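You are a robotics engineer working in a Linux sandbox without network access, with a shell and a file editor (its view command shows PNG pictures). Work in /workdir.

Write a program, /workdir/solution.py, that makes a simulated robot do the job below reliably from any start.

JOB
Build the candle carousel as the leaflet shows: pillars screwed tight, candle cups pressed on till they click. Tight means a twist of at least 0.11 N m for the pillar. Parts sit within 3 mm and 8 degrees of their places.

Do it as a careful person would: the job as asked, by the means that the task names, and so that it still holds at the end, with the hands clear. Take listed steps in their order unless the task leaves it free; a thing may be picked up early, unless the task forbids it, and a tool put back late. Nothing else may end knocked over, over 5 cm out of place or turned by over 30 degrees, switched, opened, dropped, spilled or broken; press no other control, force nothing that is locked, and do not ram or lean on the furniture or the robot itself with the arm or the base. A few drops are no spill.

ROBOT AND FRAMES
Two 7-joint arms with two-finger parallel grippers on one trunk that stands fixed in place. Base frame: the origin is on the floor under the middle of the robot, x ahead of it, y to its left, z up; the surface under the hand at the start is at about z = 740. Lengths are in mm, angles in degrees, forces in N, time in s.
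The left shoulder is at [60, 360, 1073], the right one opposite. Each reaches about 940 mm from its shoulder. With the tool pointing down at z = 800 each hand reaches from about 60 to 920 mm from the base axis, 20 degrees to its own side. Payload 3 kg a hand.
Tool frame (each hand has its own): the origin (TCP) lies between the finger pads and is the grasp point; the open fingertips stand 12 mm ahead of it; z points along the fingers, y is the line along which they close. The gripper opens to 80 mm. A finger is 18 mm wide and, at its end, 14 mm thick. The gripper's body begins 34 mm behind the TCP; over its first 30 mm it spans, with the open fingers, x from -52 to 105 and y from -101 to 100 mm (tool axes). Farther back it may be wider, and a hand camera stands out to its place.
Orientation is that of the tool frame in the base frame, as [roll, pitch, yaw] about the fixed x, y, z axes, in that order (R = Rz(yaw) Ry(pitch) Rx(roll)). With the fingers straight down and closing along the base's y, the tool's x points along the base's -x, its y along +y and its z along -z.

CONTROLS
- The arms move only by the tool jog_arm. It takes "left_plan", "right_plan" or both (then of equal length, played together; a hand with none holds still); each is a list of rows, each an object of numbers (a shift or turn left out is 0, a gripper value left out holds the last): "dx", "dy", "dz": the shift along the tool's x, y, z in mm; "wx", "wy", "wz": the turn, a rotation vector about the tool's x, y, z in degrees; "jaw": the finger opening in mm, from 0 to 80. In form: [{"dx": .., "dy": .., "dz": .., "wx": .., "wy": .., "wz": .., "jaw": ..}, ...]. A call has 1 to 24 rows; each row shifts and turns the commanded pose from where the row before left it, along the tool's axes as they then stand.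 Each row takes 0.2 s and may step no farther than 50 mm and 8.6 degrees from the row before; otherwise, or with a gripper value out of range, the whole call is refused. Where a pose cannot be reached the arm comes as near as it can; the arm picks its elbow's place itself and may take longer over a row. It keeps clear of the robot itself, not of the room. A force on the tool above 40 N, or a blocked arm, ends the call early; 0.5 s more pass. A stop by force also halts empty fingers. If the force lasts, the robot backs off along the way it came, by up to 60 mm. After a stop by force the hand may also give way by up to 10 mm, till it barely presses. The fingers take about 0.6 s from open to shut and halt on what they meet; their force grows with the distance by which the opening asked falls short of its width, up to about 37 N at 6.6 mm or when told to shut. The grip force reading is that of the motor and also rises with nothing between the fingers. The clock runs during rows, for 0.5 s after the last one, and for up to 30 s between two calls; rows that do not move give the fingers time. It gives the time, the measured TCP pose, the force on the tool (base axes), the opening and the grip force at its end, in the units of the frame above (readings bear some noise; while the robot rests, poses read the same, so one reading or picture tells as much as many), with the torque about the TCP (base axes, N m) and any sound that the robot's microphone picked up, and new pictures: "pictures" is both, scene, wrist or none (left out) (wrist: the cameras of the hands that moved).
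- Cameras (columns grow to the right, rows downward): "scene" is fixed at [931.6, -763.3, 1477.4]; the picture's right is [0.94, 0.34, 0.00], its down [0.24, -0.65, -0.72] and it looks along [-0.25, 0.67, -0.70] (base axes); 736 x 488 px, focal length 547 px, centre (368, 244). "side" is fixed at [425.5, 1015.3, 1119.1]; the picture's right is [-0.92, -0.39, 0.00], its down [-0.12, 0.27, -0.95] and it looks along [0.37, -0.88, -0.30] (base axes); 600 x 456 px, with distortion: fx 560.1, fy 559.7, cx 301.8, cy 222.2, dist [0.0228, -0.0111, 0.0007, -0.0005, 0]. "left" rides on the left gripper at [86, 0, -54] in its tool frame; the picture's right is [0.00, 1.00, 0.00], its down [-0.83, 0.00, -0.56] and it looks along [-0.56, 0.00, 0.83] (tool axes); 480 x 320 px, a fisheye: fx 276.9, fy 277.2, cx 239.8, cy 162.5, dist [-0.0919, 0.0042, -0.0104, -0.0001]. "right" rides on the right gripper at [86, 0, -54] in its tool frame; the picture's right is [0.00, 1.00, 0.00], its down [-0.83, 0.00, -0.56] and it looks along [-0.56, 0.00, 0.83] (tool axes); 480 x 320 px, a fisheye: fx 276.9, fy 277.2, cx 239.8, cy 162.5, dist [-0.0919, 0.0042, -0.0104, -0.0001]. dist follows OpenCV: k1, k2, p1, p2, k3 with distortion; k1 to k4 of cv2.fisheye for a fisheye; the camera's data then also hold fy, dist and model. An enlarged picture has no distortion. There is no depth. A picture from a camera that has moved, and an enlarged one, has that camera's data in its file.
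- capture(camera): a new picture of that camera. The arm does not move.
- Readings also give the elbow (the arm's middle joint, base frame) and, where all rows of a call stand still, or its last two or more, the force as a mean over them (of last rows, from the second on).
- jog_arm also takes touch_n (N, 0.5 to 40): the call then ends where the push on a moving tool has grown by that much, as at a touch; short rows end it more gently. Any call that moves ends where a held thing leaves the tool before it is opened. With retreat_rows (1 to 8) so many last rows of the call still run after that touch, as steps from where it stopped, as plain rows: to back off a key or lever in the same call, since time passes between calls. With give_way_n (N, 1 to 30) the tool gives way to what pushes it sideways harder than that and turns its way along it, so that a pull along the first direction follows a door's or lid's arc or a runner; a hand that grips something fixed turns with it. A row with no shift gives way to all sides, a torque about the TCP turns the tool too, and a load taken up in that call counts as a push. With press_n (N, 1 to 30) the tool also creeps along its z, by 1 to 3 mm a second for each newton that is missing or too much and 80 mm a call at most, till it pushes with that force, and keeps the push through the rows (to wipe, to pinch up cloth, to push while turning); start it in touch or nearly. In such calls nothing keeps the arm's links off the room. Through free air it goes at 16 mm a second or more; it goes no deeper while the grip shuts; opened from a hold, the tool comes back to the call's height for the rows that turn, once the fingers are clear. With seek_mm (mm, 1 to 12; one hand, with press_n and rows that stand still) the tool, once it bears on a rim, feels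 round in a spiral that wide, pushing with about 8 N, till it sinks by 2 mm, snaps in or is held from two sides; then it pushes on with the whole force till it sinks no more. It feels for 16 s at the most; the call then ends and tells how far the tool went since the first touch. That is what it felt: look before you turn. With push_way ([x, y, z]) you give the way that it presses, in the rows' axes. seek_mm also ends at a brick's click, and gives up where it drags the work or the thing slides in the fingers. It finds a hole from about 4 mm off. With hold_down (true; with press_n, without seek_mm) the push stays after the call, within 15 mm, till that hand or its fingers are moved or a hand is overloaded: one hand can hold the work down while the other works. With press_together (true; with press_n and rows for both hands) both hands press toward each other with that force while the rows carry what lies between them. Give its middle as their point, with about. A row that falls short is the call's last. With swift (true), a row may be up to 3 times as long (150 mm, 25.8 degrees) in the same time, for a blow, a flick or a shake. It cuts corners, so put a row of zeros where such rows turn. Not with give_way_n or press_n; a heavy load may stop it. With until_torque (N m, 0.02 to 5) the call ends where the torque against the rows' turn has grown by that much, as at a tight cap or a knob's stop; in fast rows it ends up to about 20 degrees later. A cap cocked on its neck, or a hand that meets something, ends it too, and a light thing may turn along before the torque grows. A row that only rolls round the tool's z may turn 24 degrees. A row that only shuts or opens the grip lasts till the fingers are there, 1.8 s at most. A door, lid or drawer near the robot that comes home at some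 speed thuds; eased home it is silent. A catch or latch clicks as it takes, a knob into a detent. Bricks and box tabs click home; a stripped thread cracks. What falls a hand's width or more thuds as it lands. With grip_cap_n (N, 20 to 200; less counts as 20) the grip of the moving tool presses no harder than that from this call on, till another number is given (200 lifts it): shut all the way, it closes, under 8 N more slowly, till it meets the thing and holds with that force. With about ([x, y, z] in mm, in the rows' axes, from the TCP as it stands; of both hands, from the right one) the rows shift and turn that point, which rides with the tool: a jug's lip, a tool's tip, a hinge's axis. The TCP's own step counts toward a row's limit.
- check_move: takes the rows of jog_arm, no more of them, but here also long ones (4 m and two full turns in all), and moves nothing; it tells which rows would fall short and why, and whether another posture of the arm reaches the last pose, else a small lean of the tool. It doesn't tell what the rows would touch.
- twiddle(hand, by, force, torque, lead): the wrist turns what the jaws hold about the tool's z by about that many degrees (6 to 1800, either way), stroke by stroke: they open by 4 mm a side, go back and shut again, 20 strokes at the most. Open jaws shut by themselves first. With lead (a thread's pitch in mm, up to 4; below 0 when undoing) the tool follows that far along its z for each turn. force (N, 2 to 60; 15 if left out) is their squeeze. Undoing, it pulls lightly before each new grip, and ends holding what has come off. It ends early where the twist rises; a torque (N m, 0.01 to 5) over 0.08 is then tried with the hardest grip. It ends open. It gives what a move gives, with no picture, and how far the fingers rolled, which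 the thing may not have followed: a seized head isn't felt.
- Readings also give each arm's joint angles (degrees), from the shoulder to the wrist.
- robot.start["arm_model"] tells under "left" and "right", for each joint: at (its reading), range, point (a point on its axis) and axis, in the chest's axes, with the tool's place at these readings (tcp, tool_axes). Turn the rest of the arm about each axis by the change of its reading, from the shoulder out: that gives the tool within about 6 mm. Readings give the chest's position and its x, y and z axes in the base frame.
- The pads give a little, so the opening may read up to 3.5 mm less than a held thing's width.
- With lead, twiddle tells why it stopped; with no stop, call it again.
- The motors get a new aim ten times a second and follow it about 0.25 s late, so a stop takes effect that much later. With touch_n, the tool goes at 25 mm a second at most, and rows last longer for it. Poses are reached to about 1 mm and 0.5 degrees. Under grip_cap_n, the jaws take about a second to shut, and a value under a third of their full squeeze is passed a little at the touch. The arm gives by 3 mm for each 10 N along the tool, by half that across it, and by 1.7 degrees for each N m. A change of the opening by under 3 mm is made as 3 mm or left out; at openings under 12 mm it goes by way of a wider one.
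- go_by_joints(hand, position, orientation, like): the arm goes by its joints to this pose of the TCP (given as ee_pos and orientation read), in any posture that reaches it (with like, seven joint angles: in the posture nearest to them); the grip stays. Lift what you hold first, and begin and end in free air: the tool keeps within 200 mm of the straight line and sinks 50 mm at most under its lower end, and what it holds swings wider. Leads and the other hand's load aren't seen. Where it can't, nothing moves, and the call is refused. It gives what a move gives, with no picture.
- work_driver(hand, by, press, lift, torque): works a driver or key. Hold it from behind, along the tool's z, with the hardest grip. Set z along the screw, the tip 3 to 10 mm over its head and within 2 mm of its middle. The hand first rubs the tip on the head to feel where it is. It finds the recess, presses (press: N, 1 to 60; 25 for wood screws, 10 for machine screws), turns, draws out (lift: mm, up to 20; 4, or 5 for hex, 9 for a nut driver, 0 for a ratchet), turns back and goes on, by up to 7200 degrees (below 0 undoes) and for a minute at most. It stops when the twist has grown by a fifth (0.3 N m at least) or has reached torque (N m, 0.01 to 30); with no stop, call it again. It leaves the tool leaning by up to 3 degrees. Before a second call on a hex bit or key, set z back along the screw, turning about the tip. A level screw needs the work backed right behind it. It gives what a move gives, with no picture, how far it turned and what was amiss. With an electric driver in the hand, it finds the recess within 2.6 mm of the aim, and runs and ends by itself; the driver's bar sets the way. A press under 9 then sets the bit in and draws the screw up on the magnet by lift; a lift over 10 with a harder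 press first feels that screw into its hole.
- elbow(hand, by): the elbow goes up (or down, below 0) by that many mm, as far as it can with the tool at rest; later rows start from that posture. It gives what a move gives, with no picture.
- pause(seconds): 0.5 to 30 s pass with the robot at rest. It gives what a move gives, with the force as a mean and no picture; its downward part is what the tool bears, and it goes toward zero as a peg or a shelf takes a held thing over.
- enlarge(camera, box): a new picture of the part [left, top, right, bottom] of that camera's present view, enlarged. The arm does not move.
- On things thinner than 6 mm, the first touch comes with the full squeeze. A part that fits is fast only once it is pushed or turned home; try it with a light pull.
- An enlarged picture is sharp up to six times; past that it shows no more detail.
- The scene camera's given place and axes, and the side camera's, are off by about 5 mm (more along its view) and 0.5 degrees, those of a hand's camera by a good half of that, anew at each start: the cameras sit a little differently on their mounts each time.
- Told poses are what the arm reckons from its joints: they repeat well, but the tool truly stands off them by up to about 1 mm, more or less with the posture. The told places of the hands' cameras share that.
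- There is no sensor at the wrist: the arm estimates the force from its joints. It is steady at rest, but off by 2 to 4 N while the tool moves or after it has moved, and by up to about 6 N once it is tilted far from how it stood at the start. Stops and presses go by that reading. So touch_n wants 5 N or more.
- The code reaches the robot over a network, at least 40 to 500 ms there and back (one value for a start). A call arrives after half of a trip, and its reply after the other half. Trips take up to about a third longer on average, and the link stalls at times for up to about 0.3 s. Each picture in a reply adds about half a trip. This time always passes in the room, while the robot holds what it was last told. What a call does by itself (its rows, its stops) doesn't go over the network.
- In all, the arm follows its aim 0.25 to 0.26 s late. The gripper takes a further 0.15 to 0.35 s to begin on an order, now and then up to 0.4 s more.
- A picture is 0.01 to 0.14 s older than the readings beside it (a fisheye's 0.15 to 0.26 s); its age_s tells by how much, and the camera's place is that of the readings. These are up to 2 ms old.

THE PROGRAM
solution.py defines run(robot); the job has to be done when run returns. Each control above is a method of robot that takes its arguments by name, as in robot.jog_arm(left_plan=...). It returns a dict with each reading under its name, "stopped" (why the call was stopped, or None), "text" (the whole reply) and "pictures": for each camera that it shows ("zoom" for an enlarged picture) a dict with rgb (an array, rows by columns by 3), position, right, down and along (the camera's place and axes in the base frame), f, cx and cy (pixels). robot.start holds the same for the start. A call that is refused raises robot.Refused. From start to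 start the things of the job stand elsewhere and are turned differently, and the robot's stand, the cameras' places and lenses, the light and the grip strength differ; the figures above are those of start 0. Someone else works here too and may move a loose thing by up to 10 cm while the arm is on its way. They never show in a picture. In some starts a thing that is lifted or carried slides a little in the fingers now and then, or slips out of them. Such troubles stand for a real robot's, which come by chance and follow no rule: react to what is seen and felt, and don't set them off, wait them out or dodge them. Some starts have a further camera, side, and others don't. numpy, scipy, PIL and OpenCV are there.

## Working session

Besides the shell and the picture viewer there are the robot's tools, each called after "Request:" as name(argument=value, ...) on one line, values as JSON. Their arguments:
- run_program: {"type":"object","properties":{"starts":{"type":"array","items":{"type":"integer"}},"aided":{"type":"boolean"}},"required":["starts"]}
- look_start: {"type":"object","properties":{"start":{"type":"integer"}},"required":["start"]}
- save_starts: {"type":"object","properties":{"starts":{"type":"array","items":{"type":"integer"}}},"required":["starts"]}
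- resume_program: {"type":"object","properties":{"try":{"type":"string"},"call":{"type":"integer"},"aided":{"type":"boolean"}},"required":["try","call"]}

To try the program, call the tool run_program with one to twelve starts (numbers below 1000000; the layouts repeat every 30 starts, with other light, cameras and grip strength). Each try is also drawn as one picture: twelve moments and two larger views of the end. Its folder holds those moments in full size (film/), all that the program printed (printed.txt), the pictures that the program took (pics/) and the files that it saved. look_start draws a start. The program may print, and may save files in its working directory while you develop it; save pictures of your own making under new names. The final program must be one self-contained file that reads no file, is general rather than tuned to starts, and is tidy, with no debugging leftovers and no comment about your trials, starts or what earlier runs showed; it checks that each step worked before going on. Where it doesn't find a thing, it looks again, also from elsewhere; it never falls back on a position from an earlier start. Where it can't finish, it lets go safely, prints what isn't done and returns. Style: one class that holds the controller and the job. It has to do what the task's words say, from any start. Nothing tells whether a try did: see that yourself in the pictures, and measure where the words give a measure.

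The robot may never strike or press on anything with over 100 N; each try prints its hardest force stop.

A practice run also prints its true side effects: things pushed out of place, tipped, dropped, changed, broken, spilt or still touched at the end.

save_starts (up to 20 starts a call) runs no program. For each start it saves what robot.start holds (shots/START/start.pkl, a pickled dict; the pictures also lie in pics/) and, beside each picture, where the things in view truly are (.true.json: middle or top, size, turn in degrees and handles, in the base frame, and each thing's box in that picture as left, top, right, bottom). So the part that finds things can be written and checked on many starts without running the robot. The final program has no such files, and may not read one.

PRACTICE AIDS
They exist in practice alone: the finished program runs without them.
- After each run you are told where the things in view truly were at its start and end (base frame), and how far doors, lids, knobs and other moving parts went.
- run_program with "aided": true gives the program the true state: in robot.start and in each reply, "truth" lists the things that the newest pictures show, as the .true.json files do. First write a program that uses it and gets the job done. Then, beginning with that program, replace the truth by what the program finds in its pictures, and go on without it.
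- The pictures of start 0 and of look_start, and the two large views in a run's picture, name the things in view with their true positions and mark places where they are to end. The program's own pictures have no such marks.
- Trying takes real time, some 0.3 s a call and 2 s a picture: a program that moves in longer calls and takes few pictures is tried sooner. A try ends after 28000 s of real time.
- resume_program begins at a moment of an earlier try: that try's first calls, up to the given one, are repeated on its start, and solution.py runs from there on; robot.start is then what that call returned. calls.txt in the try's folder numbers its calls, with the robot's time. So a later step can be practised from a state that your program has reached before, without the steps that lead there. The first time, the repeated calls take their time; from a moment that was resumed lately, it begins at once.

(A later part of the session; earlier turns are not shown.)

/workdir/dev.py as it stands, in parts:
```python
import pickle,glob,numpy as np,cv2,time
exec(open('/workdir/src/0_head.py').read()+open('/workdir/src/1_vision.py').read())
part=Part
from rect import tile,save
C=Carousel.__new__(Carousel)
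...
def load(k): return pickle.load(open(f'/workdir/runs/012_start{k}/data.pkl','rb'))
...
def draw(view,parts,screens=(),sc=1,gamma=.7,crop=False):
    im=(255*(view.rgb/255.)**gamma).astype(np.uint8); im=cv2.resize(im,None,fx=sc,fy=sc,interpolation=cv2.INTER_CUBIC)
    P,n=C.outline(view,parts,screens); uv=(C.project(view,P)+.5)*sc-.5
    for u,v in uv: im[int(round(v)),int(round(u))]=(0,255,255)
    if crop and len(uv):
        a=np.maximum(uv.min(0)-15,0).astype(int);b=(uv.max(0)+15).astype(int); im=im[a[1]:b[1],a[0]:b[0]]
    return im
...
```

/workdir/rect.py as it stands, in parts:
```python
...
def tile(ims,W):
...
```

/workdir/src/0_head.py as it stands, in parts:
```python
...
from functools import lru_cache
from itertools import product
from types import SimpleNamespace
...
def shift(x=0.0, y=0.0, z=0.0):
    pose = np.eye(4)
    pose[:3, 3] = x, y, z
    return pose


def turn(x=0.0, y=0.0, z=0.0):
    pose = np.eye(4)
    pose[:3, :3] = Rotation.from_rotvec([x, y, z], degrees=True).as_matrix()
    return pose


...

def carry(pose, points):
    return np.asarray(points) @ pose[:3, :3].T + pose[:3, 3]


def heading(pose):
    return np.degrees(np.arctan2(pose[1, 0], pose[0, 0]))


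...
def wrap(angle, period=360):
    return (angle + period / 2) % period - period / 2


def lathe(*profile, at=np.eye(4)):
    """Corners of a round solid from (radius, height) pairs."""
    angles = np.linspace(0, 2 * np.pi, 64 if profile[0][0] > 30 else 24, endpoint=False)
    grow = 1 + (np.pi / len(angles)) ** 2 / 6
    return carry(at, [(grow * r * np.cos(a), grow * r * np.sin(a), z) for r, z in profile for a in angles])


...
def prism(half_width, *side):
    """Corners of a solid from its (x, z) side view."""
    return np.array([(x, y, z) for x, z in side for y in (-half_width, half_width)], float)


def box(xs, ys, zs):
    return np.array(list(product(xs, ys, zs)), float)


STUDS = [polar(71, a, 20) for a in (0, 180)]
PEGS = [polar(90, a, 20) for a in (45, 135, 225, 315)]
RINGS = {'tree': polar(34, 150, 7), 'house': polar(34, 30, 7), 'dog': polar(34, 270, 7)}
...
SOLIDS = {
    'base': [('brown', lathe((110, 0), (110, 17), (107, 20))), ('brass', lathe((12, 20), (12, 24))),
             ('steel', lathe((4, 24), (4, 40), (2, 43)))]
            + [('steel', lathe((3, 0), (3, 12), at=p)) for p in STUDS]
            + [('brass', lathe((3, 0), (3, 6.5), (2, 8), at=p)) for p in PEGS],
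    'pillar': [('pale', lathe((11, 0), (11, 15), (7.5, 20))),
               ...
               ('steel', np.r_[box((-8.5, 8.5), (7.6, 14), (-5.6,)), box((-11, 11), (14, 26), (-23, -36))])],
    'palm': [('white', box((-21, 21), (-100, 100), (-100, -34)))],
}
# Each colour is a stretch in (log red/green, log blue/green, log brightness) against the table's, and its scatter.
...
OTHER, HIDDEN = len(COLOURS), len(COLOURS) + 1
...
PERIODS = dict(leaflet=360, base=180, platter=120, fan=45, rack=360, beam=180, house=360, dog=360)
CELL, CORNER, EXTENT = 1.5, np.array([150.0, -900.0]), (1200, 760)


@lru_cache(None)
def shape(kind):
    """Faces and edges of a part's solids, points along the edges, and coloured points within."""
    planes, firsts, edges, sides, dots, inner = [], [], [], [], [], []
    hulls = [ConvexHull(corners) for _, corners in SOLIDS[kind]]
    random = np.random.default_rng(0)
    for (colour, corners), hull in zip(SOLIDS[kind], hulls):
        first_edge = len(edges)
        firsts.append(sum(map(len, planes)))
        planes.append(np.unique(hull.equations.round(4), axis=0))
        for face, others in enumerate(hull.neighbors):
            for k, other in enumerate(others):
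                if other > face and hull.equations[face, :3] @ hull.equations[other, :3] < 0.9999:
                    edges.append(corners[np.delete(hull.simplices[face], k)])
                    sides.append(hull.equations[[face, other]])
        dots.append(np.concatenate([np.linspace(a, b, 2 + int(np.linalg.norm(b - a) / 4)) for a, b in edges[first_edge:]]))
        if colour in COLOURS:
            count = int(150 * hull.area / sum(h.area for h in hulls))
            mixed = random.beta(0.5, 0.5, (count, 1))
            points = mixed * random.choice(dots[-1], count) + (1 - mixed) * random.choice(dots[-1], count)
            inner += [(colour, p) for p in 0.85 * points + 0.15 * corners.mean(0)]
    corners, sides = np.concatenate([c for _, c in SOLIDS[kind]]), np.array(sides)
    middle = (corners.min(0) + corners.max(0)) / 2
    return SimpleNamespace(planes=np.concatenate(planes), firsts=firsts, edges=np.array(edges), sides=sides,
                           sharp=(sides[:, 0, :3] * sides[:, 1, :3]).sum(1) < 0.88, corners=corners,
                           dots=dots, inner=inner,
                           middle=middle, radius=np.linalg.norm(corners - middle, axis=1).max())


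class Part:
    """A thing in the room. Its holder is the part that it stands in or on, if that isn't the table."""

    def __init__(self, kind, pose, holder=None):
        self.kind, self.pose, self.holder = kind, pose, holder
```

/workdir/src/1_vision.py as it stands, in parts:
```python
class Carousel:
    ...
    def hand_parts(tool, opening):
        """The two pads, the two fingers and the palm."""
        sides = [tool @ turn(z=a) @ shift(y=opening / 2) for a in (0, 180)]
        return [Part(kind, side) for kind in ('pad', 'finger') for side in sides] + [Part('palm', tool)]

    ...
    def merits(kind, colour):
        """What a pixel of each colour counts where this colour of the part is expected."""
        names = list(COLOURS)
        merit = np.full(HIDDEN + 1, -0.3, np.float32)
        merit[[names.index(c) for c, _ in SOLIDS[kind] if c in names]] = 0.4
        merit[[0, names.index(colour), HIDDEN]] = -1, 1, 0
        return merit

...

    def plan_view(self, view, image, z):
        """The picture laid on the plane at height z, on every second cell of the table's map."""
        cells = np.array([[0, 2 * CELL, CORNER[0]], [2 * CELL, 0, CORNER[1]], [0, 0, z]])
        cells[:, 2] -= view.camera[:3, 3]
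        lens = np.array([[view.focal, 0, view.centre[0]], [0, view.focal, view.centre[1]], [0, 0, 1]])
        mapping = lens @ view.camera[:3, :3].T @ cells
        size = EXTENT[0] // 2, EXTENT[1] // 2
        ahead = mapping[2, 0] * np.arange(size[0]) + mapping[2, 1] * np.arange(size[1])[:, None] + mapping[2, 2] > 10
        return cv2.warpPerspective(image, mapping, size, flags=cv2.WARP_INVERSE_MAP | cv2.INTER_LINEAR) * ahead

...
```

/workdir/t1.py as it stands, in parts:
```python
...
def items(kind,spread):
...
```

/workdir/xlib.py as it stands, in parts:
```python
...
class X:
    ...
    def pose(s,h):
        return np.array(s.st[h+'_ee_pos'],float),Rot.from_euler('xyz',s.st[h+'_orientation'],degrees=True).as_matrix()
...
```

View /workdir/start0/pics/000_scene.png

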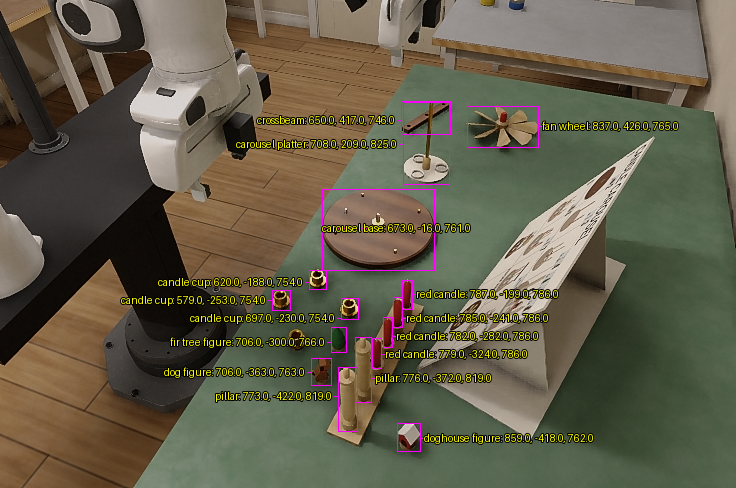

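```bash
cd /workdir && cat lay.py rect.py mont.py t4p.py; ls pics | head -80; ls runs; cat shots/0/*.true.json | head -c 1500; ls shots/0 shots/0/pics
```

```text
import json,glob,numpy as np
def truth(k):
    seen=[]
    for f in sorted(glob.glob(f'/workdir/shots/{k}/pics/*.true.json')):
        for t in json.load(open(f))['things']:
            if not any(s['name']==t['name'] and np.linalg.norm(np.subtract(s['centre'],t['centre']))<3 for s in seen): seen.append(t)
    return seen
if __name__=='__main__':
    import cv2
    from rect import tile,save
    ims=[]
    for k in range(30):
        im=np.full((190,450,3),255,np.uint8); s=1/3
        P=lambda x,y:(int((660-y)*s),int((1050-x)*s))
        for sy in (360,-360): cv2.circle(im,P(60,sy),int(800*s),(200,200,200),1)
        cv2.line(im,P(530,700),P(530,-700),(0,0,0),1)
        T=truth(k)
        for t in T:
            x,y,_=t['centre'];n=t['name'];a=np.radians(t['yaw']);d=np.array([np.cos(a),np.sin(a)])
            if 'base' in n:
                cv2.circle(im,P(x,y),int(110*s),(120,70,30),1)
                for g in(-71,71): cv2.circle(im,P(x+g*d[0],y+g*d[1]),3,(0,0,0),-1)
            elif 'platter' in n: cv2.circle(im,P(x,y),int(50*s),(0,0,0),1)
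            elif 'fan' in n: cv2.circle(im,P(x,y),int(85*s),(200,160,0),1)
            elif 'beam' in n: cv2.line(im,P(x-85*d[0],y-85*d[1]),P(x+85*d[0],y+85*d[1]),(120,70,30),7)
            elif 'cup' in n: cv2.circle(im,P(x,y),5,(220,170,0),-1)
            elif 'candle' in n: cv2.circle(im,P(x,y),3,(255,0,0),-1)
            elif 'pillar' in n: cv2.circle(im,P(x,y),4,(0,0,0),-1)
            else:
                c=(0,150,0) if 'tree' in n else (255,0,255) if 'house' in n else (0,0,255)
                cv2.circle(im,P(x,y),4,c,-1); cv2.line(im,P(x,y),P(x+30*d[0],y+30*d[1]),c,1)
        cv2.putText(im,f'{k} n={len(T)}',(3,14),0,.5,(0,0,0),1); ims.append(im)
    save('pics/lay.png',tile(ims,1820))
import numpy as np, cv2
from xlib import project
def rect(c,P,w,h,s,top=False,grid=10,ztab=740):
    P=np.array(P,float)
    if top: e1=np.array([0,-1.,0]); e2=np.array([1.,0,0])
    else:
        d=P-c['position']; d[2]=0; d/=np.linalg.norm(d); e1=np.array([d[1],-d[0],0]); e2=np.array([0,0,1.])
    a=(np.arange(int(w*s))/s-w/2); b=(h/2-np.arange(int(h*s))/s)
    Q=P+a[None,:,None]*e1+b[:,None,None]*e2
    uv=project(c,Q.reshape(-1,3)).reshape(len(b),len(a),2).astype(np.float32)-0.5
    im=cv2.remap(c['rgb'],uv[...,0],uv[...,1],cv2.INTER_CUBIC)
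    im=(255*(im/255.)**0.75).astype(np.uint8)
    o=im.copy(); z0=0 if top else P[2]-ztab
    for g in np.arange(-300,300,grid):
        u=int(round((g+w/2)*s)); v=int(round((h/2-(g-z0))*s))
        cv2.line(o,(u,0),(u,len(b)),(0,255,255),1); cv2.line(o,(0,v),(len(a),v),(0,255,255),1)
        cv2.putText(im,str(g),(2,v-2),0,.35,(255,255,255),1);cv2.putText(o,str(g),(2,v-2),0,.35,(255,255,255),1)
    return cv2.addWeighted(im,.75,o,.25,0)
def tile(ims,W):
    rows=[];cur=[];x=0
    for i in ims:
        if x+i.shape[1]>W and cur: rows.append(cur);cur=[];x=0
        cur.append(i);x+=i.shape[1]+4
    rows.append(cur)
    H=sum(max(i.shape[0] for i in r)+4 for r in rows); M=np.zeros((H,W,3),np.uint8);y=0
    for r in rows:
        x=0
        for i in r: M[y:y+i.shape[0],x:x+i.shape[1]]=i[:,:W]; x+=i.shape[1]+4
        y+=max(i.shape[0] for i in r)+4
    return M
def save(f,im): cv2.imwrite(f,im[...,::-1])
import sys, numpy as np
from PIL import Image, ImageDraw
out=sys.argv[1]; cols=int(sys.argv[2]); sc=float(sys.argv[3]); fs=sys.argv[4:]
ims=[Image.open(f).convert('RGB') for f in fs]
ims=[i.resize((int(i.width*sc),int(i.height*sc)),Image.LANCZOS) if sc!=1 else i for i in ims]
w=max(i.width for i in ims);h=max(i.height for i in ims)
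rows=(len(ims)+cols-1)//cols
M=Image.new('RGB',(w*cols,h*rows))
for k,i in enumerate(ims):
    ImageDraw.Draw(i).text((3,3),'/'.join(fs[k].split('/')[-3:]).replace('/pics','').replace('.png',''),fill=(255,255,0))
    M.paste(i,(k%cols*w,k//cols*h))
M.save(out)
from dev import *
import sys
CAL=pickle.load(open('cal.pkl','rb')); C.table=740; ims=[]
for k in KS[:1]:
    d=load(k); V=[sview(s,CAL[k,s['hand']]) for s in d['S'] if s['tag'] in('A','B')]; t0=time.time()
    for v in V: C.label(v,C.table_colour(v))
    C.find_table(V); known=[]; out=''; T=[tpart(t) for t in d['truth']]
    for kind,n in COUNTS.items():
        step=dict(leaflet=6,base=180,platter=120,fan=5,rack=5,beam=6,house=360,dog=360).get(kind,360)
        yaws=range(-42,43,6) if kind=='leaflet' else range(0,PERIODS.get(kind,360),step)
        for i in range(n+(kind in('cup','dog','house','tree'))):
            L=[C.open_labels(v,known) for v in V]
            p=C.search(kind,[shift(z=748 if kind in('pillar','candle') else 740)@turn(z=a) for a in yaws],V,L)
            q=C.fit([p],V,(25,25,0,0,0,5) if kind=='leaflet' else (8,8,0,0,0,4 if kind in('fan','rack','beam') else 0),known)
            e=min([np.linalg.norm((t.pose-p.pose)[:2,3]) for t in T if t.kind==kind]+[999])
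            out+=' %s %.2f/%.2f%s'%(kind[:3] if i==0 else '+' if i>=n else '',C.likeness(p,V,L),q,'' if e<3.5 or e==999 or i>=n else '!%d'%e)
            if i<n: known.append(p)
    print(k,out.replace('0.','.'),round(time.time()-t0))
    if len(ims)<4:
        for v in V[2:]:
            pal=np.array([(60,110,60),(255,255,255),(230,200,140),(130,70,30),(255,200,0),(0,255,0),(255,0,0),(0,0,255),(0,0,0)],np.float32); v.rgb=pal[v.labels]; ims.append(draw(v,known,gamma=1))
save('pics/m0.png',tile(ims,1810))
lay.png
m0.png
m1.png
m2.png
003_start3
004_start3
005_start3
006_start3
007_start25
008_start3
009_start3
010_start3
010_start33
010_start63
011_start3
012_start30
012_start31
012_start32
012_start34
012_start37
012_start42
012_start44
012_start49
012_start51
012_start54
012_start55
012_start56
shots/0:
pics
start.pkl

shots/0/pics:
000_left.json
000_left.png
000_left.true.json
000_right.json
000_right.png
000_right.true.json
000_scene.json
000_scene.png
000_scene.true.json
000_side.json
000_side.png
000_side.true.jsoncat: 'shots/0/*.true.json': No such file or directory
```

View /workdir/pics/lay.png

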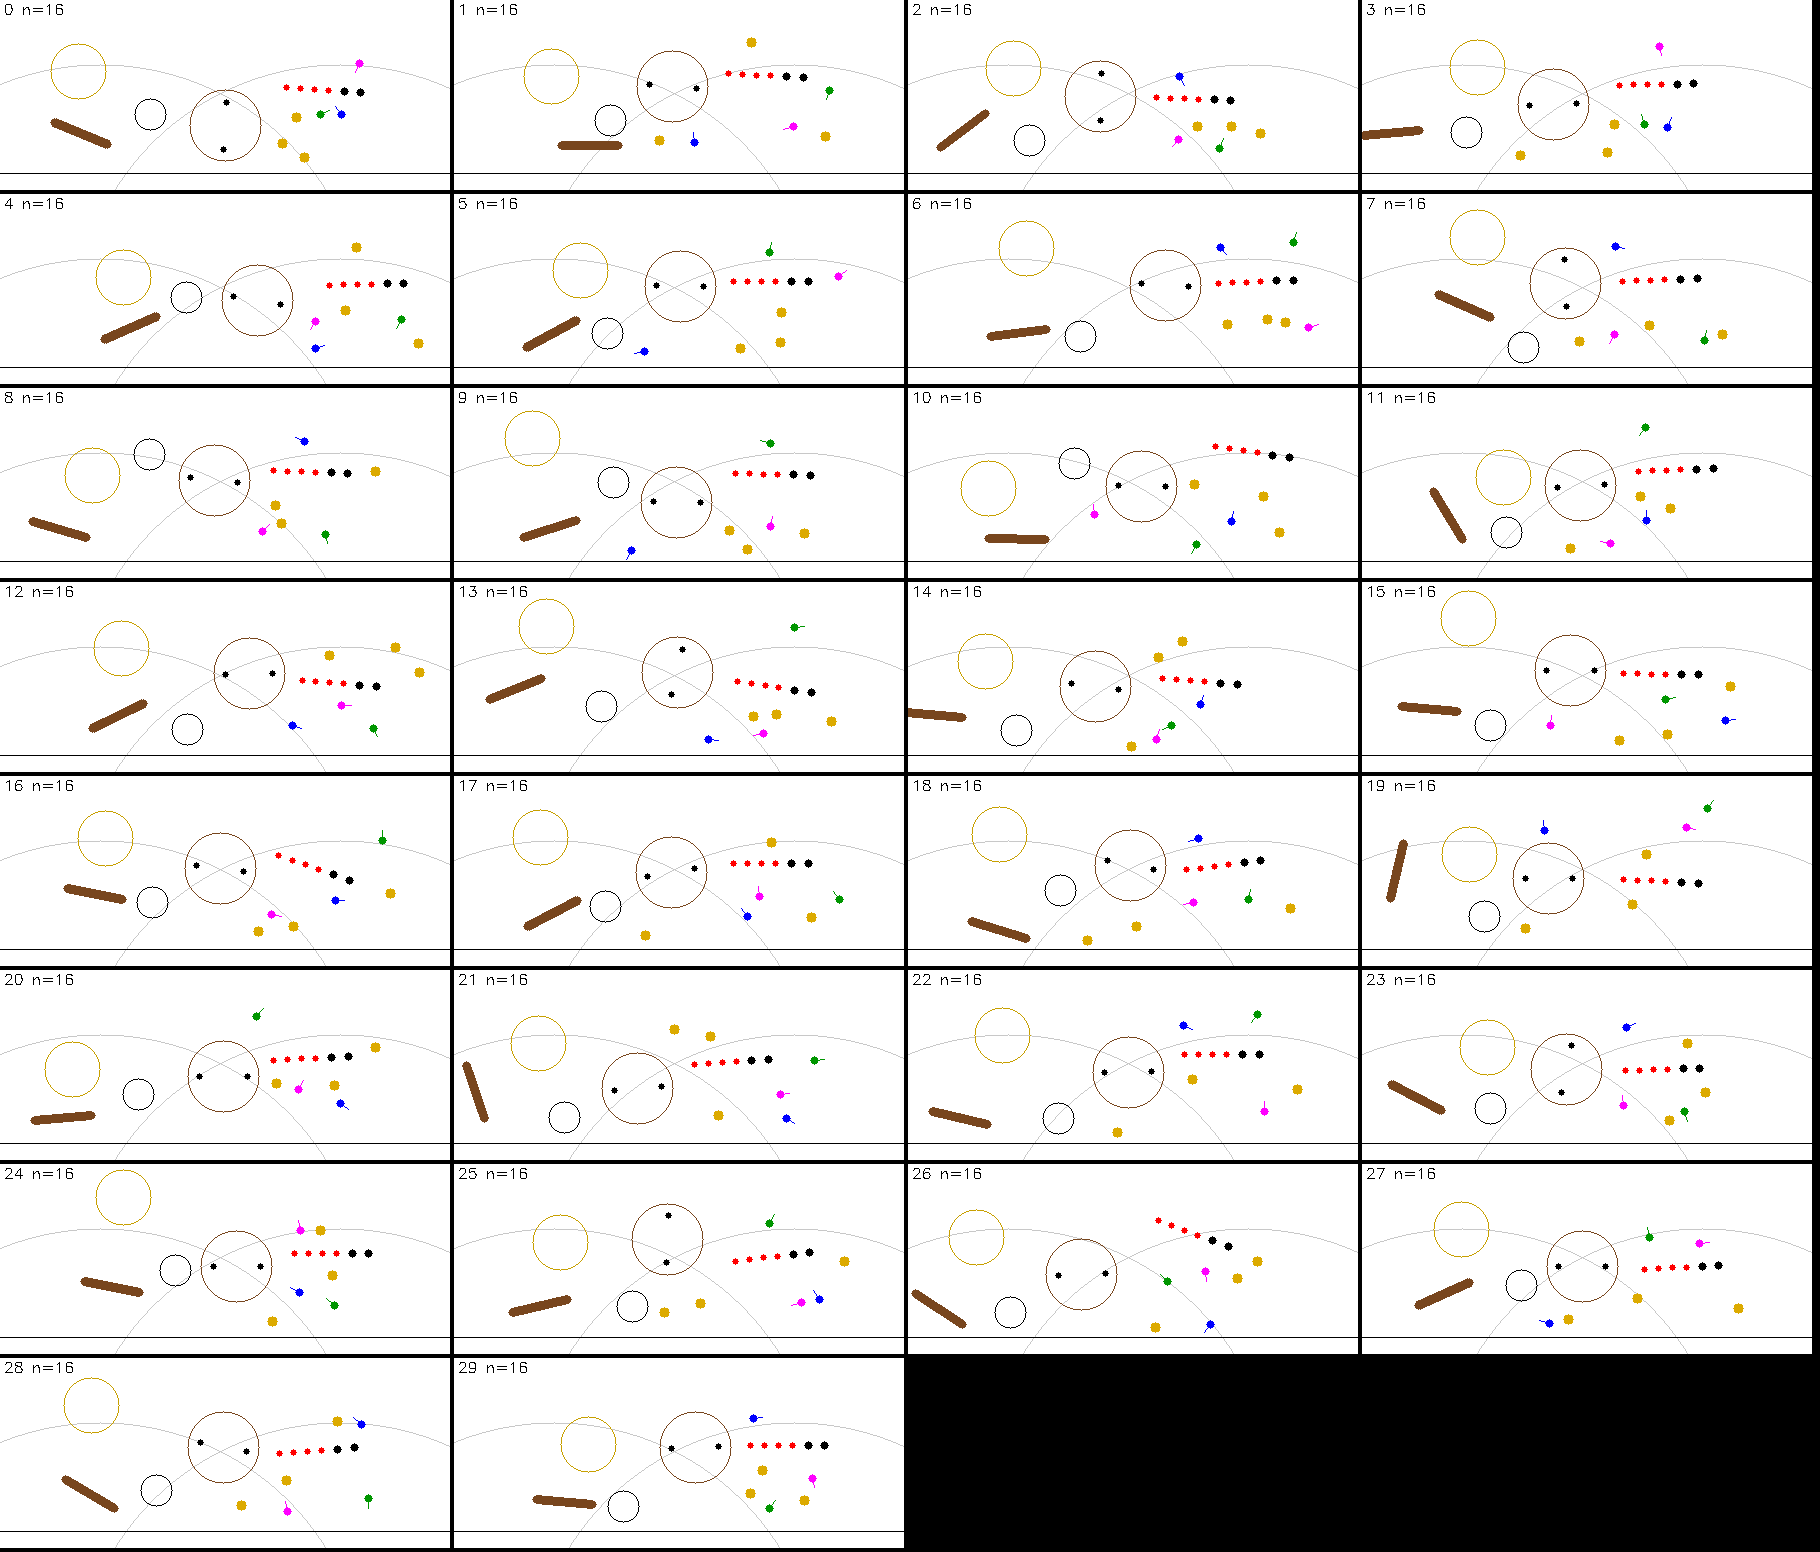

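```bash
cd /workdir && python3 - <<'E'
import pickle,numpy as np
s=pickle.load(open('shots/0/start.pkl','rb'))
print(s.keys())
for h in('left','right'):
    print(h,s['arm_model'][h])
print({k:(v if k!='rgb' else v.shape) for k,v in s['pictures']['scene'].items()})
print({k:(v if k!='rgb' else v.shape) for k,v in s['pictures']['right'].items()})
E
cat shots/0/pics/000_scene.true.json | head -c 1200; ls runs/009_start3 runs/009_start3/pics | head -40
```

```text
dict_keys(['stopped', 'text', 'time_s', 'left_ee_pos', 'left_orientation', 'left_wrist_force', 'left_moment', 'left_opening', 'left_grip_force', 'left_joint angles', 'left_elbow', 'right_ee_pos', 'right_orientation', 'right_wrist_force', 'right_moment', 'right_opening', 'right_grip_force', 'right_joint angles', 'right_elbow', 'chest position', 'chest axes', 'pictures', 'arm_model'])
left {'at': [18.63, 20.05, 3.22, 92.96, -1.22, 67.05, 22.12], 'range': [[-164.0, 164.0], [-99.0, 99.0], [-164.0, 164.0], [6.0, 174.0], [-164.0, 164.0], [-33.0, 179.0], [-209.0, 119.0]], 'point': [[60.0, 360.0, 0.0], [60.0, 360.0, 0.0], [162.7, 325.4, 296.8], [234.5, 296.3, 268.6], [592.5, 152.5, 194.6], [592.5, 152.5, 194.6], [673.9, 119.4, 87.5]], 'axis': [[0.0, 0.0, -1.0], [0.3195, 0.9476, 0.0], [-0.3249, 0.1096, -0.9394], [0.3691, 0.9292, -0.0193], [-0.8528, 0.3468, 0.3904], [0.3768, 0.9263, 0.0002], [0.0005, -0.0005, 1.0]], 'slides': [False, False, False, False, False, False, False], 'tcp': [673.9, 119.5, -12.5], 'tool_axes': [[-1.0, 0.0004, 0.0005], [0.0004, 1.0, 0.0005], [-0.0005, 0.0005, -1.0]]}
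right {'at': [4.25, -7.74, 3.18, 130.11, 0.5, 57.64, 7.15], 'range': [[-164.0, 164.0], [-99.0, 99.0], [-164.0, 164.0], [6.0, 174.0], [-164.0, 164.0], [-33.0, 179.0], [-209.0, 119.0]], 'point': [[60.0, -360.0, 0.0], [60.0, -360.0, 0.0], [17.6, -363.2, 313.1], [98.6, -352.5, 324.2], [464.1, -306.0, 188.3], [464.1, -306.0, 188.3], [551.4, -295.1, 81.2]], 'axis': [[0.0, 0.0, 1.0], [-0.0742, 0.9972, 0.0], [-0.1343, -0.01, 0.9909], [-0.1289, 0.9916, -0.0075], [0.838, 0.1049, -0.5355], [-0.1243, 0.9923, -0.0001], [-0.0002, -0.0001, -1.0]], 'slides': [False, False, False, False, False, False, False], 'tcp': [551.4, -295.1, -18.8], 'tool_axes': [[-1.0, 0.0002, 0.0002], [0.0002, 1.0, -0.0001], [-0.0002, -0.0001, -1.0]]}
{'position': array([ 931.6, -763.3, 1477.4]), 'right': array([0.939, 0.344, 0.   ]), 'down': array([ 0.2395, -0.6539, -0.7176]), 'along': array([-0.2468,  0.6739, -0.6964]), 'f': 546.7, 'cx': 368.0, 'cy': 244.0, 'age_s': 0.088, 'rgb': (488, 736, 3)}
{'position': array([ 465. , -294.2, 1108.1]), 'right': array([-4.e-04,  1.e+00, -4.e-04]), 'down': array([8.273e-01, 6.000e-04, 5.618e-01]), 'along': array([ 5.618e-01, -1.000e-04, -8.273e-01]), 'f': 276.9, 'cx': 239.8, 'cy': 162.5, 'fy': 277.2, 'dist': array([-0.0919,  0.0042, -0.0104, -0.0001]), 'model': 'fisheye', 'age_s': 0.258, 'rgb': (320, 480, 3)}
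{"time_s": 0.0, "things": [{"name": "carousel base", "centre": [673.0, -16.0, 761.0], "size": [220.0, 220.0, 43.0], "yaw": 176.0, "tilt": 0, "foot_top_z": [740.0, 783.0], "box": [322, 189, 434, 270]}, {"name": "carousel platter", "centre": [708.0, 209.0, 825.0], "size": [100.0, 100.0, 170.0], "yaw": 103.0, "tilt": 0, "foot_top_z": [740.0, 910.0], "box": [403, 102, 449, 184]}, {"name": "dog figure", "centre": [706.0, -363.0, 763.0], "size": [26.0, 22.0, 47.0], "yaw": 32.0, "tilt": 0, "foot_top_z": [740.0, 787.0], "box": [311, 358, 331, 385]}, {"name": "doghouse figure", "centre": [859.0, -418.0, 762.0], "size": [26.0, 22.0, 44.0], "yaw": 158.0, "tilt": 0, "foot_top_z": [740.0, 784.0], "box": [397, 423, 420, 451]}, {"name": "fir tree figure", "centre": [706.0, -300.0, 766.0], "size": [24.0, 24.0, 52.0], "yaw": -66.0, "tilt": 0, "foot_top_z": [740.0, 792.0], "box": [331, 327, 346, 352]}, {"name": "crossbeam", "centre": [650.0, 417.0, 746.0], "size": [170.0, 22.0, 12.0], "yaw": -113.0, "tilt": 0, "foot_top_z": [740.0, 752.0], "box": [401, 101, 450, 134]}, {"name": "fan wheel", "centre": [837.0, 426.0, 765.0], "size": [170.0, 170.0, 50.0], "yaw": -32.0, "tilt": 0, "foot_top_z": [740.0, runs/009_start3:
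calls.txt
film
film.png
pics
printed.txt
solution.py

runs/009_start3/pics:
000_left.json
000_left.png
000_right.json
000_right.png
000_scene.json
000_scene.png
000_side.json
000_side.png
020_scene.json
020_scene.png
022_scene.json
022_scene.png
024_scene.json
024_scene.png
029_scene.json
029_scene.png
034_scene.json
034_scene.png
039_scene.json
039_scene.png
```

```bash
cd /workdir && python3 - <<'E'
s=open('src/0_head.py').read()
s=s.replace("from itertools import product","from itertools import count, product")
s=s.replace('''def carry(pose, points):''','''def pointing(azimuth, tilt=0.0):
    """A hand whose camera is on the side of the azimuth, with its fingers tilted toward that side."""
    return turn(z=azimuth) @ turn(y=-tilt) @ turn(x=180)


def carry(pose, points):''')
s=s.replace('''    'palm': [('white', box((-21, 21), (-100, 100), (-100, -34)))],
}''','''    'palm': [('white', np.r_[box((-21, 21), (-100, 100), (-34,)), box((-32, 32), (-100, 100), (-100, -75))]),
             ('black', box((-52, -30), (-15, 15), (-85, -43))),
             ('black', carry(shift(93, 0, -66) @ turn(y=-34), box((-14, 14), (-14, 14), (-14, 14)))),
             ('black', prism(10, (28, -101), (28, -84), (82, -63), (88, -82))),
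             ('white', lathe((46, -195), (46, -100))), ('black', box((-30, 30), (-104, 104), (-145, -85)))],
}''')
s=s.replace("count = int(150","number = int(150").replace("(count, 1))","(number, 1))").replace("dots[-1], count)","dots[-1], number)")
s=s[:s.index("class Part:")]+'''@lru_cache(None)
def skin(kind):
    """Points about 5 mm apart all over a part's surface."""
    points = list(shape(kind).dots)
    for _, corners in SOLIDS[kind]:
        planes = ConvexHull(corners).equations
        grid = box(*(np.arange(low, high, 5) for low, high in zip(corners.min(0), corners.max(0))))
        gaps = grid @ planes[:, :3].T + planes[:, 3]
        points.append((grid - planes[gaps.argmax(1), :3] * gaps.max(1)[:, None])[abs(gaps.max(1) + 2.5) < 2.6])
    points = np.concatenate(points)
    return points[np.unique((points / 4).round(), axis=0, return_index=True)[1]]


def new_part(kind, pose, holder=None, serials=count()):
    """A thing in the room. Its holder is the part that it stands in or on, if that isn't the table."""
    return SimpleNamespace(serial=next(serials), kind=kind, pose=pose, holder=holder)


'''
s=s.replace("CELL, CORNER, EXTENT =","""# The ways to hold each part, best first: (offset along its x, height, azimuth, tilt). The turns that
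# make no difference to a part multiply them.
GRASPS = {
    'base': [(0, 39, a, t) for t in (-20, 0, -30) for a in range(0, 180, 15)],
    'pillar': [(0, 121, 0, t) for t in (0, -15, -30)],
    'platter': [(0, 158, 0, t) for t in (0, -15)],
    'tree': [(0, 24, 0, t) for t in (-30, -15, 0, -36, 15, 30)],
    'house': [(0, 25, a, t) for t in (-30, -15, 0, -36, 15, 30) for a in range(0, 360, 90)],
    'dog': [(0, 25, a, t) for t in (-30, -15, 0, -36, 15, 30) for a in range(0, 360, 90)],
    'cup': [(0, 26, 0, t) for t in (-10, 0, -20, 15, -30, 30)],
    'candle': [(0, 54, 0, t) for t in (-10, 0, -20, -30, -40, 15)],
    'beam': [(-34, 14.5, 0, 0), (34, 14.5, 0, 0)],
    'fan': [(0, 44, 0, t) for t in (0, -15)],
}
SAME_AFTER = dict(base=180, beam=180, house=360, dog=360)
WIDTHS = dict(base=8, pillar=22, platter=8, tree=24, house=26, dog=26, cup=24, candle=13, beam=22, fan=16)
HANDS = dict(left=1, right=-1)
MARGINS = (1.5, 3, 4.5, 7.5, 12)
CELL, CORNER, EXTENT =""")
open('src/0_head.py','w').write(s)
s=open('src/1_vision.py').read().replace("Part(","new_part(")
open('src/1_vision.py','w').write(s)
E
cat > src/2_motion.py <<'E'

    # ------------------------------------------------------------------ reach and room

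    def chain(self, hand, joints):
        """The tool's poses at these joint angles, and a point and the axis of each joint."""
        model = self.arms[hand]
        frames, points, axes = np.tile(self.chest, (len(joints), 1, 1)), [], []
        for angles, point, axis in zip((joints - model['at']).T, np.array(model['point']), np.array(model['axis'])):
            points.append(frames[:, :3, :3] @ point + frames[:, :3, 3])
            axes.append(frames[:, :3, :3] @ axis)
            step = np.tile(np.eye(4), (len(joints), 1, 1))
            step[:, :3, :3] = Rotation.from_rotvec(np.outer(angles, axis), degrees=True).as_matrix()
            step[:, :3, 3] = point - step[:, :3, :3] @ point
            frames = frames @ step
        home = shift(*model['tcp'])
        home[:3, :3] = np.transpose(model['tool_axes'])
        return frames @ home, np.stack(points, 1), np.stack(axes, 1)

    def postures(self, hand, tools):
        """Joint angles with the elbow up for these tool poses, and how many degrees they keep from a limit."""
        joints, free = np.tile([0.0, 25, 0, 90, 0, 65, 0], (len(tools), 1)), [0, 1, 3, 4, 5]
        for _ in range(14):
            reached, points, axes = self.chain(hand, joints)
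            error = np.c_[(tools - reached)[:, :3, 3], 200 * (tools - reached)[:, :3, 2]]
            slopes = np.concatenate([np.cross(axes, reached[:, None, :3, 3] - points),
                                     np.cross(axes, 200 * reached[:, None, :3, 2])], 2)[:, free]
            step = np.linalg.solve(slopes @ slopes.transpose(0, 2, 1) + 100 * np.eye(5), slopes @ error[..., None])[..., 0]
            joints[:, free] += np.degrees(step) / np.maximum(1, abs(step).max(1, keepdims=True) / 0.4)
        sine = (np.cross(reached[:, :3, 0], tools[:, :3, 0]) * axes[:, 6]).sum(1)
        roll = np.degrees(np.arctan2(sine, (reached[:, :3, 0] * tools[:, :3, 0]).sum(1)))
        low, high = np.array(self.arms[hand]['range']).T
        middle = (low[6] + high[6]) / 2
        joints[:, 6] = middle + wrap(roll - middle)
        low[3:6], high[4] = (32, -100, 12), 100
        spare = np.minimum(joints - low, high - joints).min(1)
        return joints, np.where(np.linalg.norm(error, axis=1) < 2, spare, -90)

    def relief(self, parts):
        """Maps of the heights above which the parts are cleared by each of the margins, and by the forearm."""
        slices = []
        for item in parts:
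            for dots in shape(item.kind).dots:
                points = carry(item.pose, dots)
                cells = ((points[:, :2] - CORNER) / CELL).round().astype(np.int32)[:, ::-1]
                top = points[:, 2].max()
                slices += [(z, cv2.convexHull(cells[points[:, 2] > z - 8]))
                           for z in np.arange(top, points[:, 2].min(), -4)]
        heights = np.zeros(EXTENT[::-1], np.int16)
        for z, corners in sorted(slices, key=lambda piece: piece[0]):
            cv2.fillConvexPoly(heights, corners, round(z))
        maps = []
        for margin in (*MARGINS, 54):
            disc = cv2.getStructuringElement(cv2.MORPH_ELLIPSE, (2 * round(margin / CELL) + 1,) * 2)
            maps.append(np.maximum(cv2.dilate(heights, disc) + round(0.8 * margin), round(self.table + 0.1 * margin)))
        return maps

    @staticmethod
    def lift_needed(heights, points):
        """How far each set of points must rise to be above a map."""
        cells = np.clip(((points[..., :2] - CORNER) / CELL + 0.5).astype(np.int32), 0, np.array(heights.shape) - 1)
        return (heights[cells[..., 0], cells[..., 1]] - points[..., 2]).max(-1)

    def lifts_needed(self, hand, tools, joints, body, maps):
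        """For each margin, how far each tool pose must rise for the arm and the given points of the hand to be clear."""
        _, points, axes = self.chain(hand, joints)
        elbow, wrist = points[:, 3], points[:, 5]
        links = [wrist + (elbow - wrist) * share + axes[:, 5] * side for share in (0, 0.15, 0.3) for side in (-70, 0, 70)]
        arm = self.lift_needed(maps[-1], np.stack(links, 1) - (0, 0, 12))
        points = np.float32(body) @ np.float32(tools[:, :3, :3].transpose(0, 2, 1)) + np.float32(tools[:, None, :3, 3])
        return np.array([np.maximum(arm, self.lift_needed(heights, points)) for heights in maps[:-1]])

    def hand_body(self, opening):
        return np.concatenate([carry(item.pose, skin(item.kind)) for item in self.hand_parts(np.eye(4), opening)])

    def ease(self, hand, tools, opening, maps):
        """How comfortably the hand comes down to each pose: by its clearance and reach, and 0 where it can't."""
        flat = tools.reshape(-1, 4, 4)
        joints, spare = self.postures(hand, flat)
        spare = np.minimum(spare, self.postures(hand, shift(z=110) @ flat)[1])
        result, near = np.zeros(len(flat)), (spare > 3) & (flat[:, 2, 2] < -0.5)
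        if near.any():
            clear = self.lifts_needed(hand, flat[near], joints[near], self.hand_body(opening), maps) < 0
            result[near] = np.minimum(np.array((0, *MARGINS))[clear.sum(0)], spare[near] / 2.5)
            result[near] *= 1 - abs(joints[near, 6] + 45) / 2000
        return result.reshape(tools.shape[:-2])

    @staticmethod
    def grasps(kind):
        """Tool poses in the part's frame: a row for each way to hold it, a column for each like turn of it."""
        return np.array([[turn(z=angle) @ shift(x, 0, z) @ pointing(azimuth, tilt)
                          for angle in range(0, 360, SAME_AFTER.get(kind, 15))] for x, z, azimuth, tilt in GRASPS[kind]])
E
cat > dev.py.new <<'E'
E
python3 - <<'E'
s=open('/workdir/dev.py').read()
s=s.replace("exec(open('/workdir/src/0_head.py').read()+open('/workdir/src/1_vision.py').read())\npart=Part","exec(''.join(open(f).read() for f in sorted(glob.glob('/workdir/src/[0-8]_*.py'))))\npart=new_part")
s+='''
_s=pickle.load(open('/workdir/shots/0/start.pkl','rb')); C.arms=_s['arm_model']; C.chest=shift(*_s['chest position']); C.table=740
'''
open('/workdir/dev.py','w').write(s)
E
rm dev.py.new
cat > t5.py <<'E'
from dev import *
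print(len(C.hand_body(30)))
def built(B,stage,pyaw=0):
    P=[part('base',B)]
    if stage>=1: P+=[part('pillar',B@s) for s in STUDS]
    if stage>=2: P+=[part('platter',B@shift(z=24)@turn(z=pyaw))]
    if stage>=3: P+=[part(k,B@shift(z=24)@s) for k,s in RINGS.items()]
    if stage>=4: P+=[part('cup',B@s) for s in PEGS]
    if stage>=5: P+=[part('candle',B@s@shift(z=12)) for s in PEGS]
    if stage>=6: P+=[part('beam',B@shift(z=145))]
    return P
def best(kind,pose,maps,hands=('right','left')):
    o=''
    for h in hands:
        G=C.grasps(kind); e=C.ease(h,pose@G,WIDTHS[kind]+10,maps); i,j=np.unravel_index(e.argmax(),e.shape)
        o+=' %s%.1f(%d,%d)'%(h[0],e.max(),heading(pose@G[i,j]),GRASPS[kind][i][3]) if e.max()>0 else ' -'
    return o
if __name__=='__main__':
  for c,a in (((655,-40),90),((655,-40),30),((655,-40),0),((655,20),35),((655,-100),25),((700,-40),30)):
    B=shift(*c,740)@turn(z=a); t0=time.time(); print(c,a)
    m=C.relief(built(B,0)); print(' pillar',[best('pillar',B@s,m) for s in STUDS])
    m=C.relief(built(B,1)); print(' platter',best('platter',B@shift(z=24),m))
    for k,r in (('tree',150),('house',30),('dog',270)):
        o=[]
        for side in (90,270):
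            y=side-r+(30 if k=='house' else 0); m=C.relief(built(B,2,y)); o.append(best(k,B@shift(z=24)@turn(z=y)@RINGS[k],m))
        print(' ',k,o)
    m=C.relief(built(B,3)); print(' cup',[best('cup',B@s,m) for s in PEGS])
    m=C.relief(built(B,4)); print(' candle',[best('candle',B@s@shift(z=12),m) for s in PEGS])
    m=C.relief(built(B,5)); print(' beam',best('beam',B@shift(z=145),m))
    m=C.relief(built(B,6)); print(' fan',best('fan',B@shift(z=175),m),round(time.time()-t0,1))
E
python3 t5.py
```

```text
7166
(655, -40) 90
 pillar [' r12.0(-105,0) l12.0(104,0)', ' r12.0(-105,0) l12.0(89,0)']
 platter  r12.0(-105,0) l12.0(104,0)
  tree [' - l2.8(-180,-36)', ' - -']
  house [' r1.4(0,15) l3.2(179,-36)', ' r1.4(179,15) l1.4(179,15)']
  dog [' - l2.8(180,-36)', ' - -']
 cup [' r11.9(-45,30) l4.4(149,0)', ' r4.4(-150,0) l11.9(59,30)', ' r11.5(-60,-30) -', ' r4.3(0,-10) l11.6(59,-30)']
 candle [' r8.7(149,-10) l7.3(149,0)', ' r7.3(-150,0) l11.2(-150,-10)', ' r11.5(-60,-30) l2.9(165,-10)', ' r7.0(30,0) l11.6(59,-30)']
 beam  r4.5(-90,0) l4.5(89,0)
 fan  r12.0(-105,0) l12.0(104,0) 8.5
(655, -40) 30
 pillar [' r12.0(-105,0) l12.0(105,0)', ' r11.6(-60,-15) l12.0(89,0)']
 platter  r12.0(-105,0) l12.0(105,0)
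  tree [' - l4.4(105,-36)', ' r4.3(-75,-36) -']
  house [' r1.5(-60,15) -', ' r4.3(-60,-36) l1.5(119,15)']
  dog [' - -', ' r4.3(-60,-30) -']
 cup [' r5.8(119,-10) l11.6(75,-30)', ' r7.4(-29,30) l4.4(149,0)', ' r11.5(-75,-30) l7.4(59,30)', ' r11.5(-29,-10) -']
 candle [' r7.5(135,-20) l11.7(75,-20)', ' r7.1(149,0) l8.3(89,-40)', ' r11.5(-60,-20) l4.5(89,15)', ' r11.7(-90,-30) l4.4(135,-10)']
 beam  r4.4(-150,0) l4.3(29,0)
 fan  r12.0(-105,0) l12.0(105,0) 11.1
(655, -40) 0
 pillar [' r12.0(-105,0) l11.9(105,-15)', ' r11.7(-105,0) l12.0(105,0)']
 platter  r12.0(-105,0) l12.0(105,0)
  tree [' - l4.4(90,-30)', ' r4.3(-90,-30) -']
  house [' r1.5(-90,15) l4.3(89,-36)', ' r4.3(-90,-36) l1.5(89,15)']
  dog [' - l4.4(90,-30)', ' r4.3(-90,-30) -']
 cup [' r3.5(45,-10) l11.7(75,-20)', ' r11.9(-45,30) l7.3(75,-20)', ' r7.2(-90,-30) l11.9(45,30)', ' r11.6(-75,-20) -']
 candle [' r4.7(119,-20) l11.7(75,-20)', ' r7.0(135,-10) l11.5(59,-30)', ' r11.5(-59,-30) l7.0(-135,-10)', ' r11.6(-75,-20) l4.5(105,-10)']
 beam  r4.3(180,0) l4.3(180,0)
 fan  r12.0(-105,0) l12.0(105,0) 8.0
(655, 20) 35
 pillar [' r11.9(-100,-15) l12.0(110,0)', ' r12.0(-100,0) l12.0(94,0)']
 platter  r12.0(-100,0) l12.0(110,0)
  tree [' - l4.3(110,-36)', ' r4.3(-70,-36) -']
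  house [' r1.5(-55,15) -', ' r4.3(-55,-36) l1.5(124,15)']
  dog [' - -', ' r4.3(-55,-30) -']
 cup [' r7.0(140,-20) l11.6(80,-30)', ' r7.4(-24,30) l4.4(154,0)', ' r11.5(-70,-30) l11.9(64,30)', ' r7.0(-55,-20) l4.2(-24,0)']
 candle [' r8.9(154,-30) l11.6(80,-30)', ' r7.4(154,-20) l7.3(154,0)', ' r11.6(-70,-20) l4.7(-55,-20)', ' r11.7(-85,-30) l7.0(-24,0)']
 beam  r4.4(-145,0) l4.3(35,0)
 fan  r12.0(-100,0) l12.0(110,0) 8.9
(655, -100) 25
 pillar [' r12.0(-110,0) l12.0(114,-15)', ' r11.6(-65,-15) l12.0(84,0)']
 platter  r12.0(-110,0) l12.0(100,0)
  tree [' - l4.4(100,-36)', ' r4.3(-80,-36) -']
  house [' r1.5(-65,15) -', ' r4.3(-65,-36) -']
  dog [' - l1.4(115,-36)', ' r4.3(-65,-30) -']
 cup [' r7.5(-95,30) l11.7(70,-20)', ' r7.6(-34,30) l4.5(100,-10)', ' r11.1(-80,-30) l3.0(84,0)', ' r11.5(-50,-20) -']
 candle [' r7.0(145,-20) l11.8(84,-10)', ' r7.1(145,0) l9.0(84,-40)', ' r11.5(-65,-20) l4.5(100,-10)', ' r11.7(-80,-20) -']
 beam  r7.3(-155,0) l7.2(25,0)
 fan  r12.0(-110,0) l12.0(100,-15) 9.2
(700, -40) 30
 pillar [' r12.0(-119,-15) l12.0(119,-15)', ' r12.0(-105,0) l12.0(105,0)']
 platter  r12.0(-105,0) l11.9(105,-15)
  tree [' - l4.4(105,-36)', ' r4.3(-75,-36) -']
  house [' r1.5(-60,15) -', ' r4.3(-60,-36) -']
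  dog [' - l1.6(119,-30)', ' r4.3(-60,-30) -']
 cup [' r7.0(119,-10) l11.8(89,-10)', ' r7.4(-29,30) l4.5(105,-10)', ' r11.5(-75,-30) l4.5(89,0)', ' r4.4(-75,-20) -']
 candle [' r9.6(149,-30) l11.8(89,-10)', ' r8.1(149,-10) l9.2(89,-40)', ' r11.6(-75,-20) l4.5(105,-10)', ' r11.7(-90,-30) -']
 beam  r4.4(-150,0) l4.3(29,0)
 fan  r12.0(-105,0) l12.0(105,-15) 8.1
```

```bash
cd /workdir && python3 - <<'E'
s=open('src/0_head.py').read()
s=s.replace("CELL, CORNER, EXTENT = 1.5, np.array([150.0, -900.0]), (1200, 760)","CELL, CORNER, EXTENT = 1.5, np.array([390.0, -825.0]), (1100, 580)")
open('src/0_head.py','w').write(s)
s=open('src/1_vision.py').read()
a=s.index("    def plan_view(")
s=s[:a]+'''    @staticmethod
    def plan_view(view, labels, z):
        """A view's labels laid on the plane at height z, on every second cell of the table's map."""
        cells = np.array([[0, 2 * CELL, CORNER[0]], [2 * CELL, 0, CORNER[1]], [0, 0, z]])
        cells[:, 2] -= view.camera[:3, 3]
        lens = np.array([[view.focal, 0, view.centre[0]], [0, view.focal, view.centre[1]], [0, 0, 1]])
        return cv2.warpPerspective(labels, lens @ view.camera[:3, :3].T @ cells, (EXTENT[0] // 2, EXTENT[1] // 2),
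                                   flags=cv2.WARP_INVERSE_MAP | cv2.INTER_NEAREST, borderValue=HIDDEN)

    def find_table(self, views):
        """Maps how far each spot lies within the table's edge."""
        green = np.any([self.plan_view(view, view.labels, self.table) == 0 for view in views], 0)
        green = cv2.morphologyEx(np.uint8(green), cv2.MORPH_OPEN, np.ones((9, 9), np.uint8))
        top = np.zeros_like(green)
        cv2.fillConvexPoly(top, cv2.convexHull(cv2.findNonZero(green)), 1)
        self.inland = cv2.distanceTransform(top, cv2.DIST_L2, 5) * 2 * CELL

    def search(self, kind, poses, views, labels):
        """Slides a part in each of these poses over the table, and returns it where its colours fit best."""
        colours, points = zip(*shape(kind).inner)

        @lru_cache(None)
        def evidence(colour, level):
            merit = np.resize(np.int16(self.merits(kind, colour) * 10), 256)
            table = np.dstack([merit, np.int16(merit != 0) * 10])
            layers = sum(cv2.LUT(cv2.merge([self.plan_view(view, seen, level)] * 2), table) for view, seen in zip(views, labels))
            return np.pad(layers, ((90, 90), (90, 90), (0, 0)))

        best, (rows, columns) = (-1, None), self.inland.shape
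        for pose in poses:
            sums = np.zeros((rows, columns, 2), np.int16)
            for colour, (x, y, z) in zip(colours, carry(pose, points)):
                i, j = 90 + round(x / 2 / CELL), 90 + round(y / 2 / CELL)
                sums += evidence(colour, 4 * round(z / 4))[i:i + rows, j:j + columns]
            scores = sums[..., 0] / (sums[..., 1] + np.float32(6 * len(points))) * (self.inland > 14)
            scores = cv2.GaussianBlur(scores, (0, 0), 0.8)
            if scores.max() > best[0]:
                spot = CORNER + 2 * CELL * np.array(np.unravel_index(scores.argmax(), scores.shape))
                best = scores.max(), new_part(kind, shift(*spot) @ pose)
        return best[1]
'''
open('src/1_vision.py','w').write(s)
s=open('t4p.py').read().replace("KS[:1]","map(int,sys.argv[1:])").replace("draw(v,known,gamma=1)","draw(v,known[1:2],gamma=1)").replace("v.rgb=pal[v.labels];","ims.append(draw(v,known,gamma=.7)); v.rgb=pal[v.labels];")
open('t4p.py','w').write(s)
E
python3 t4p.py 31
```

```text
31  lea .73/.00 bas .93/.00!5 pla .89/.00 fan .80/.00 rac .66/.00 bea .82/.00!6 pil .77/.00  .77/.00 can .80/.00  .80/.00  .77/.00  .76/.00 cup .91/.00  .86/.00  .81/.00  .85/.00!190 + .10/.00 hou .45/.00!609 + .44/.00 dog .62/.00 + .13/.00 tre .67/.00 + .11/.00 8
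```

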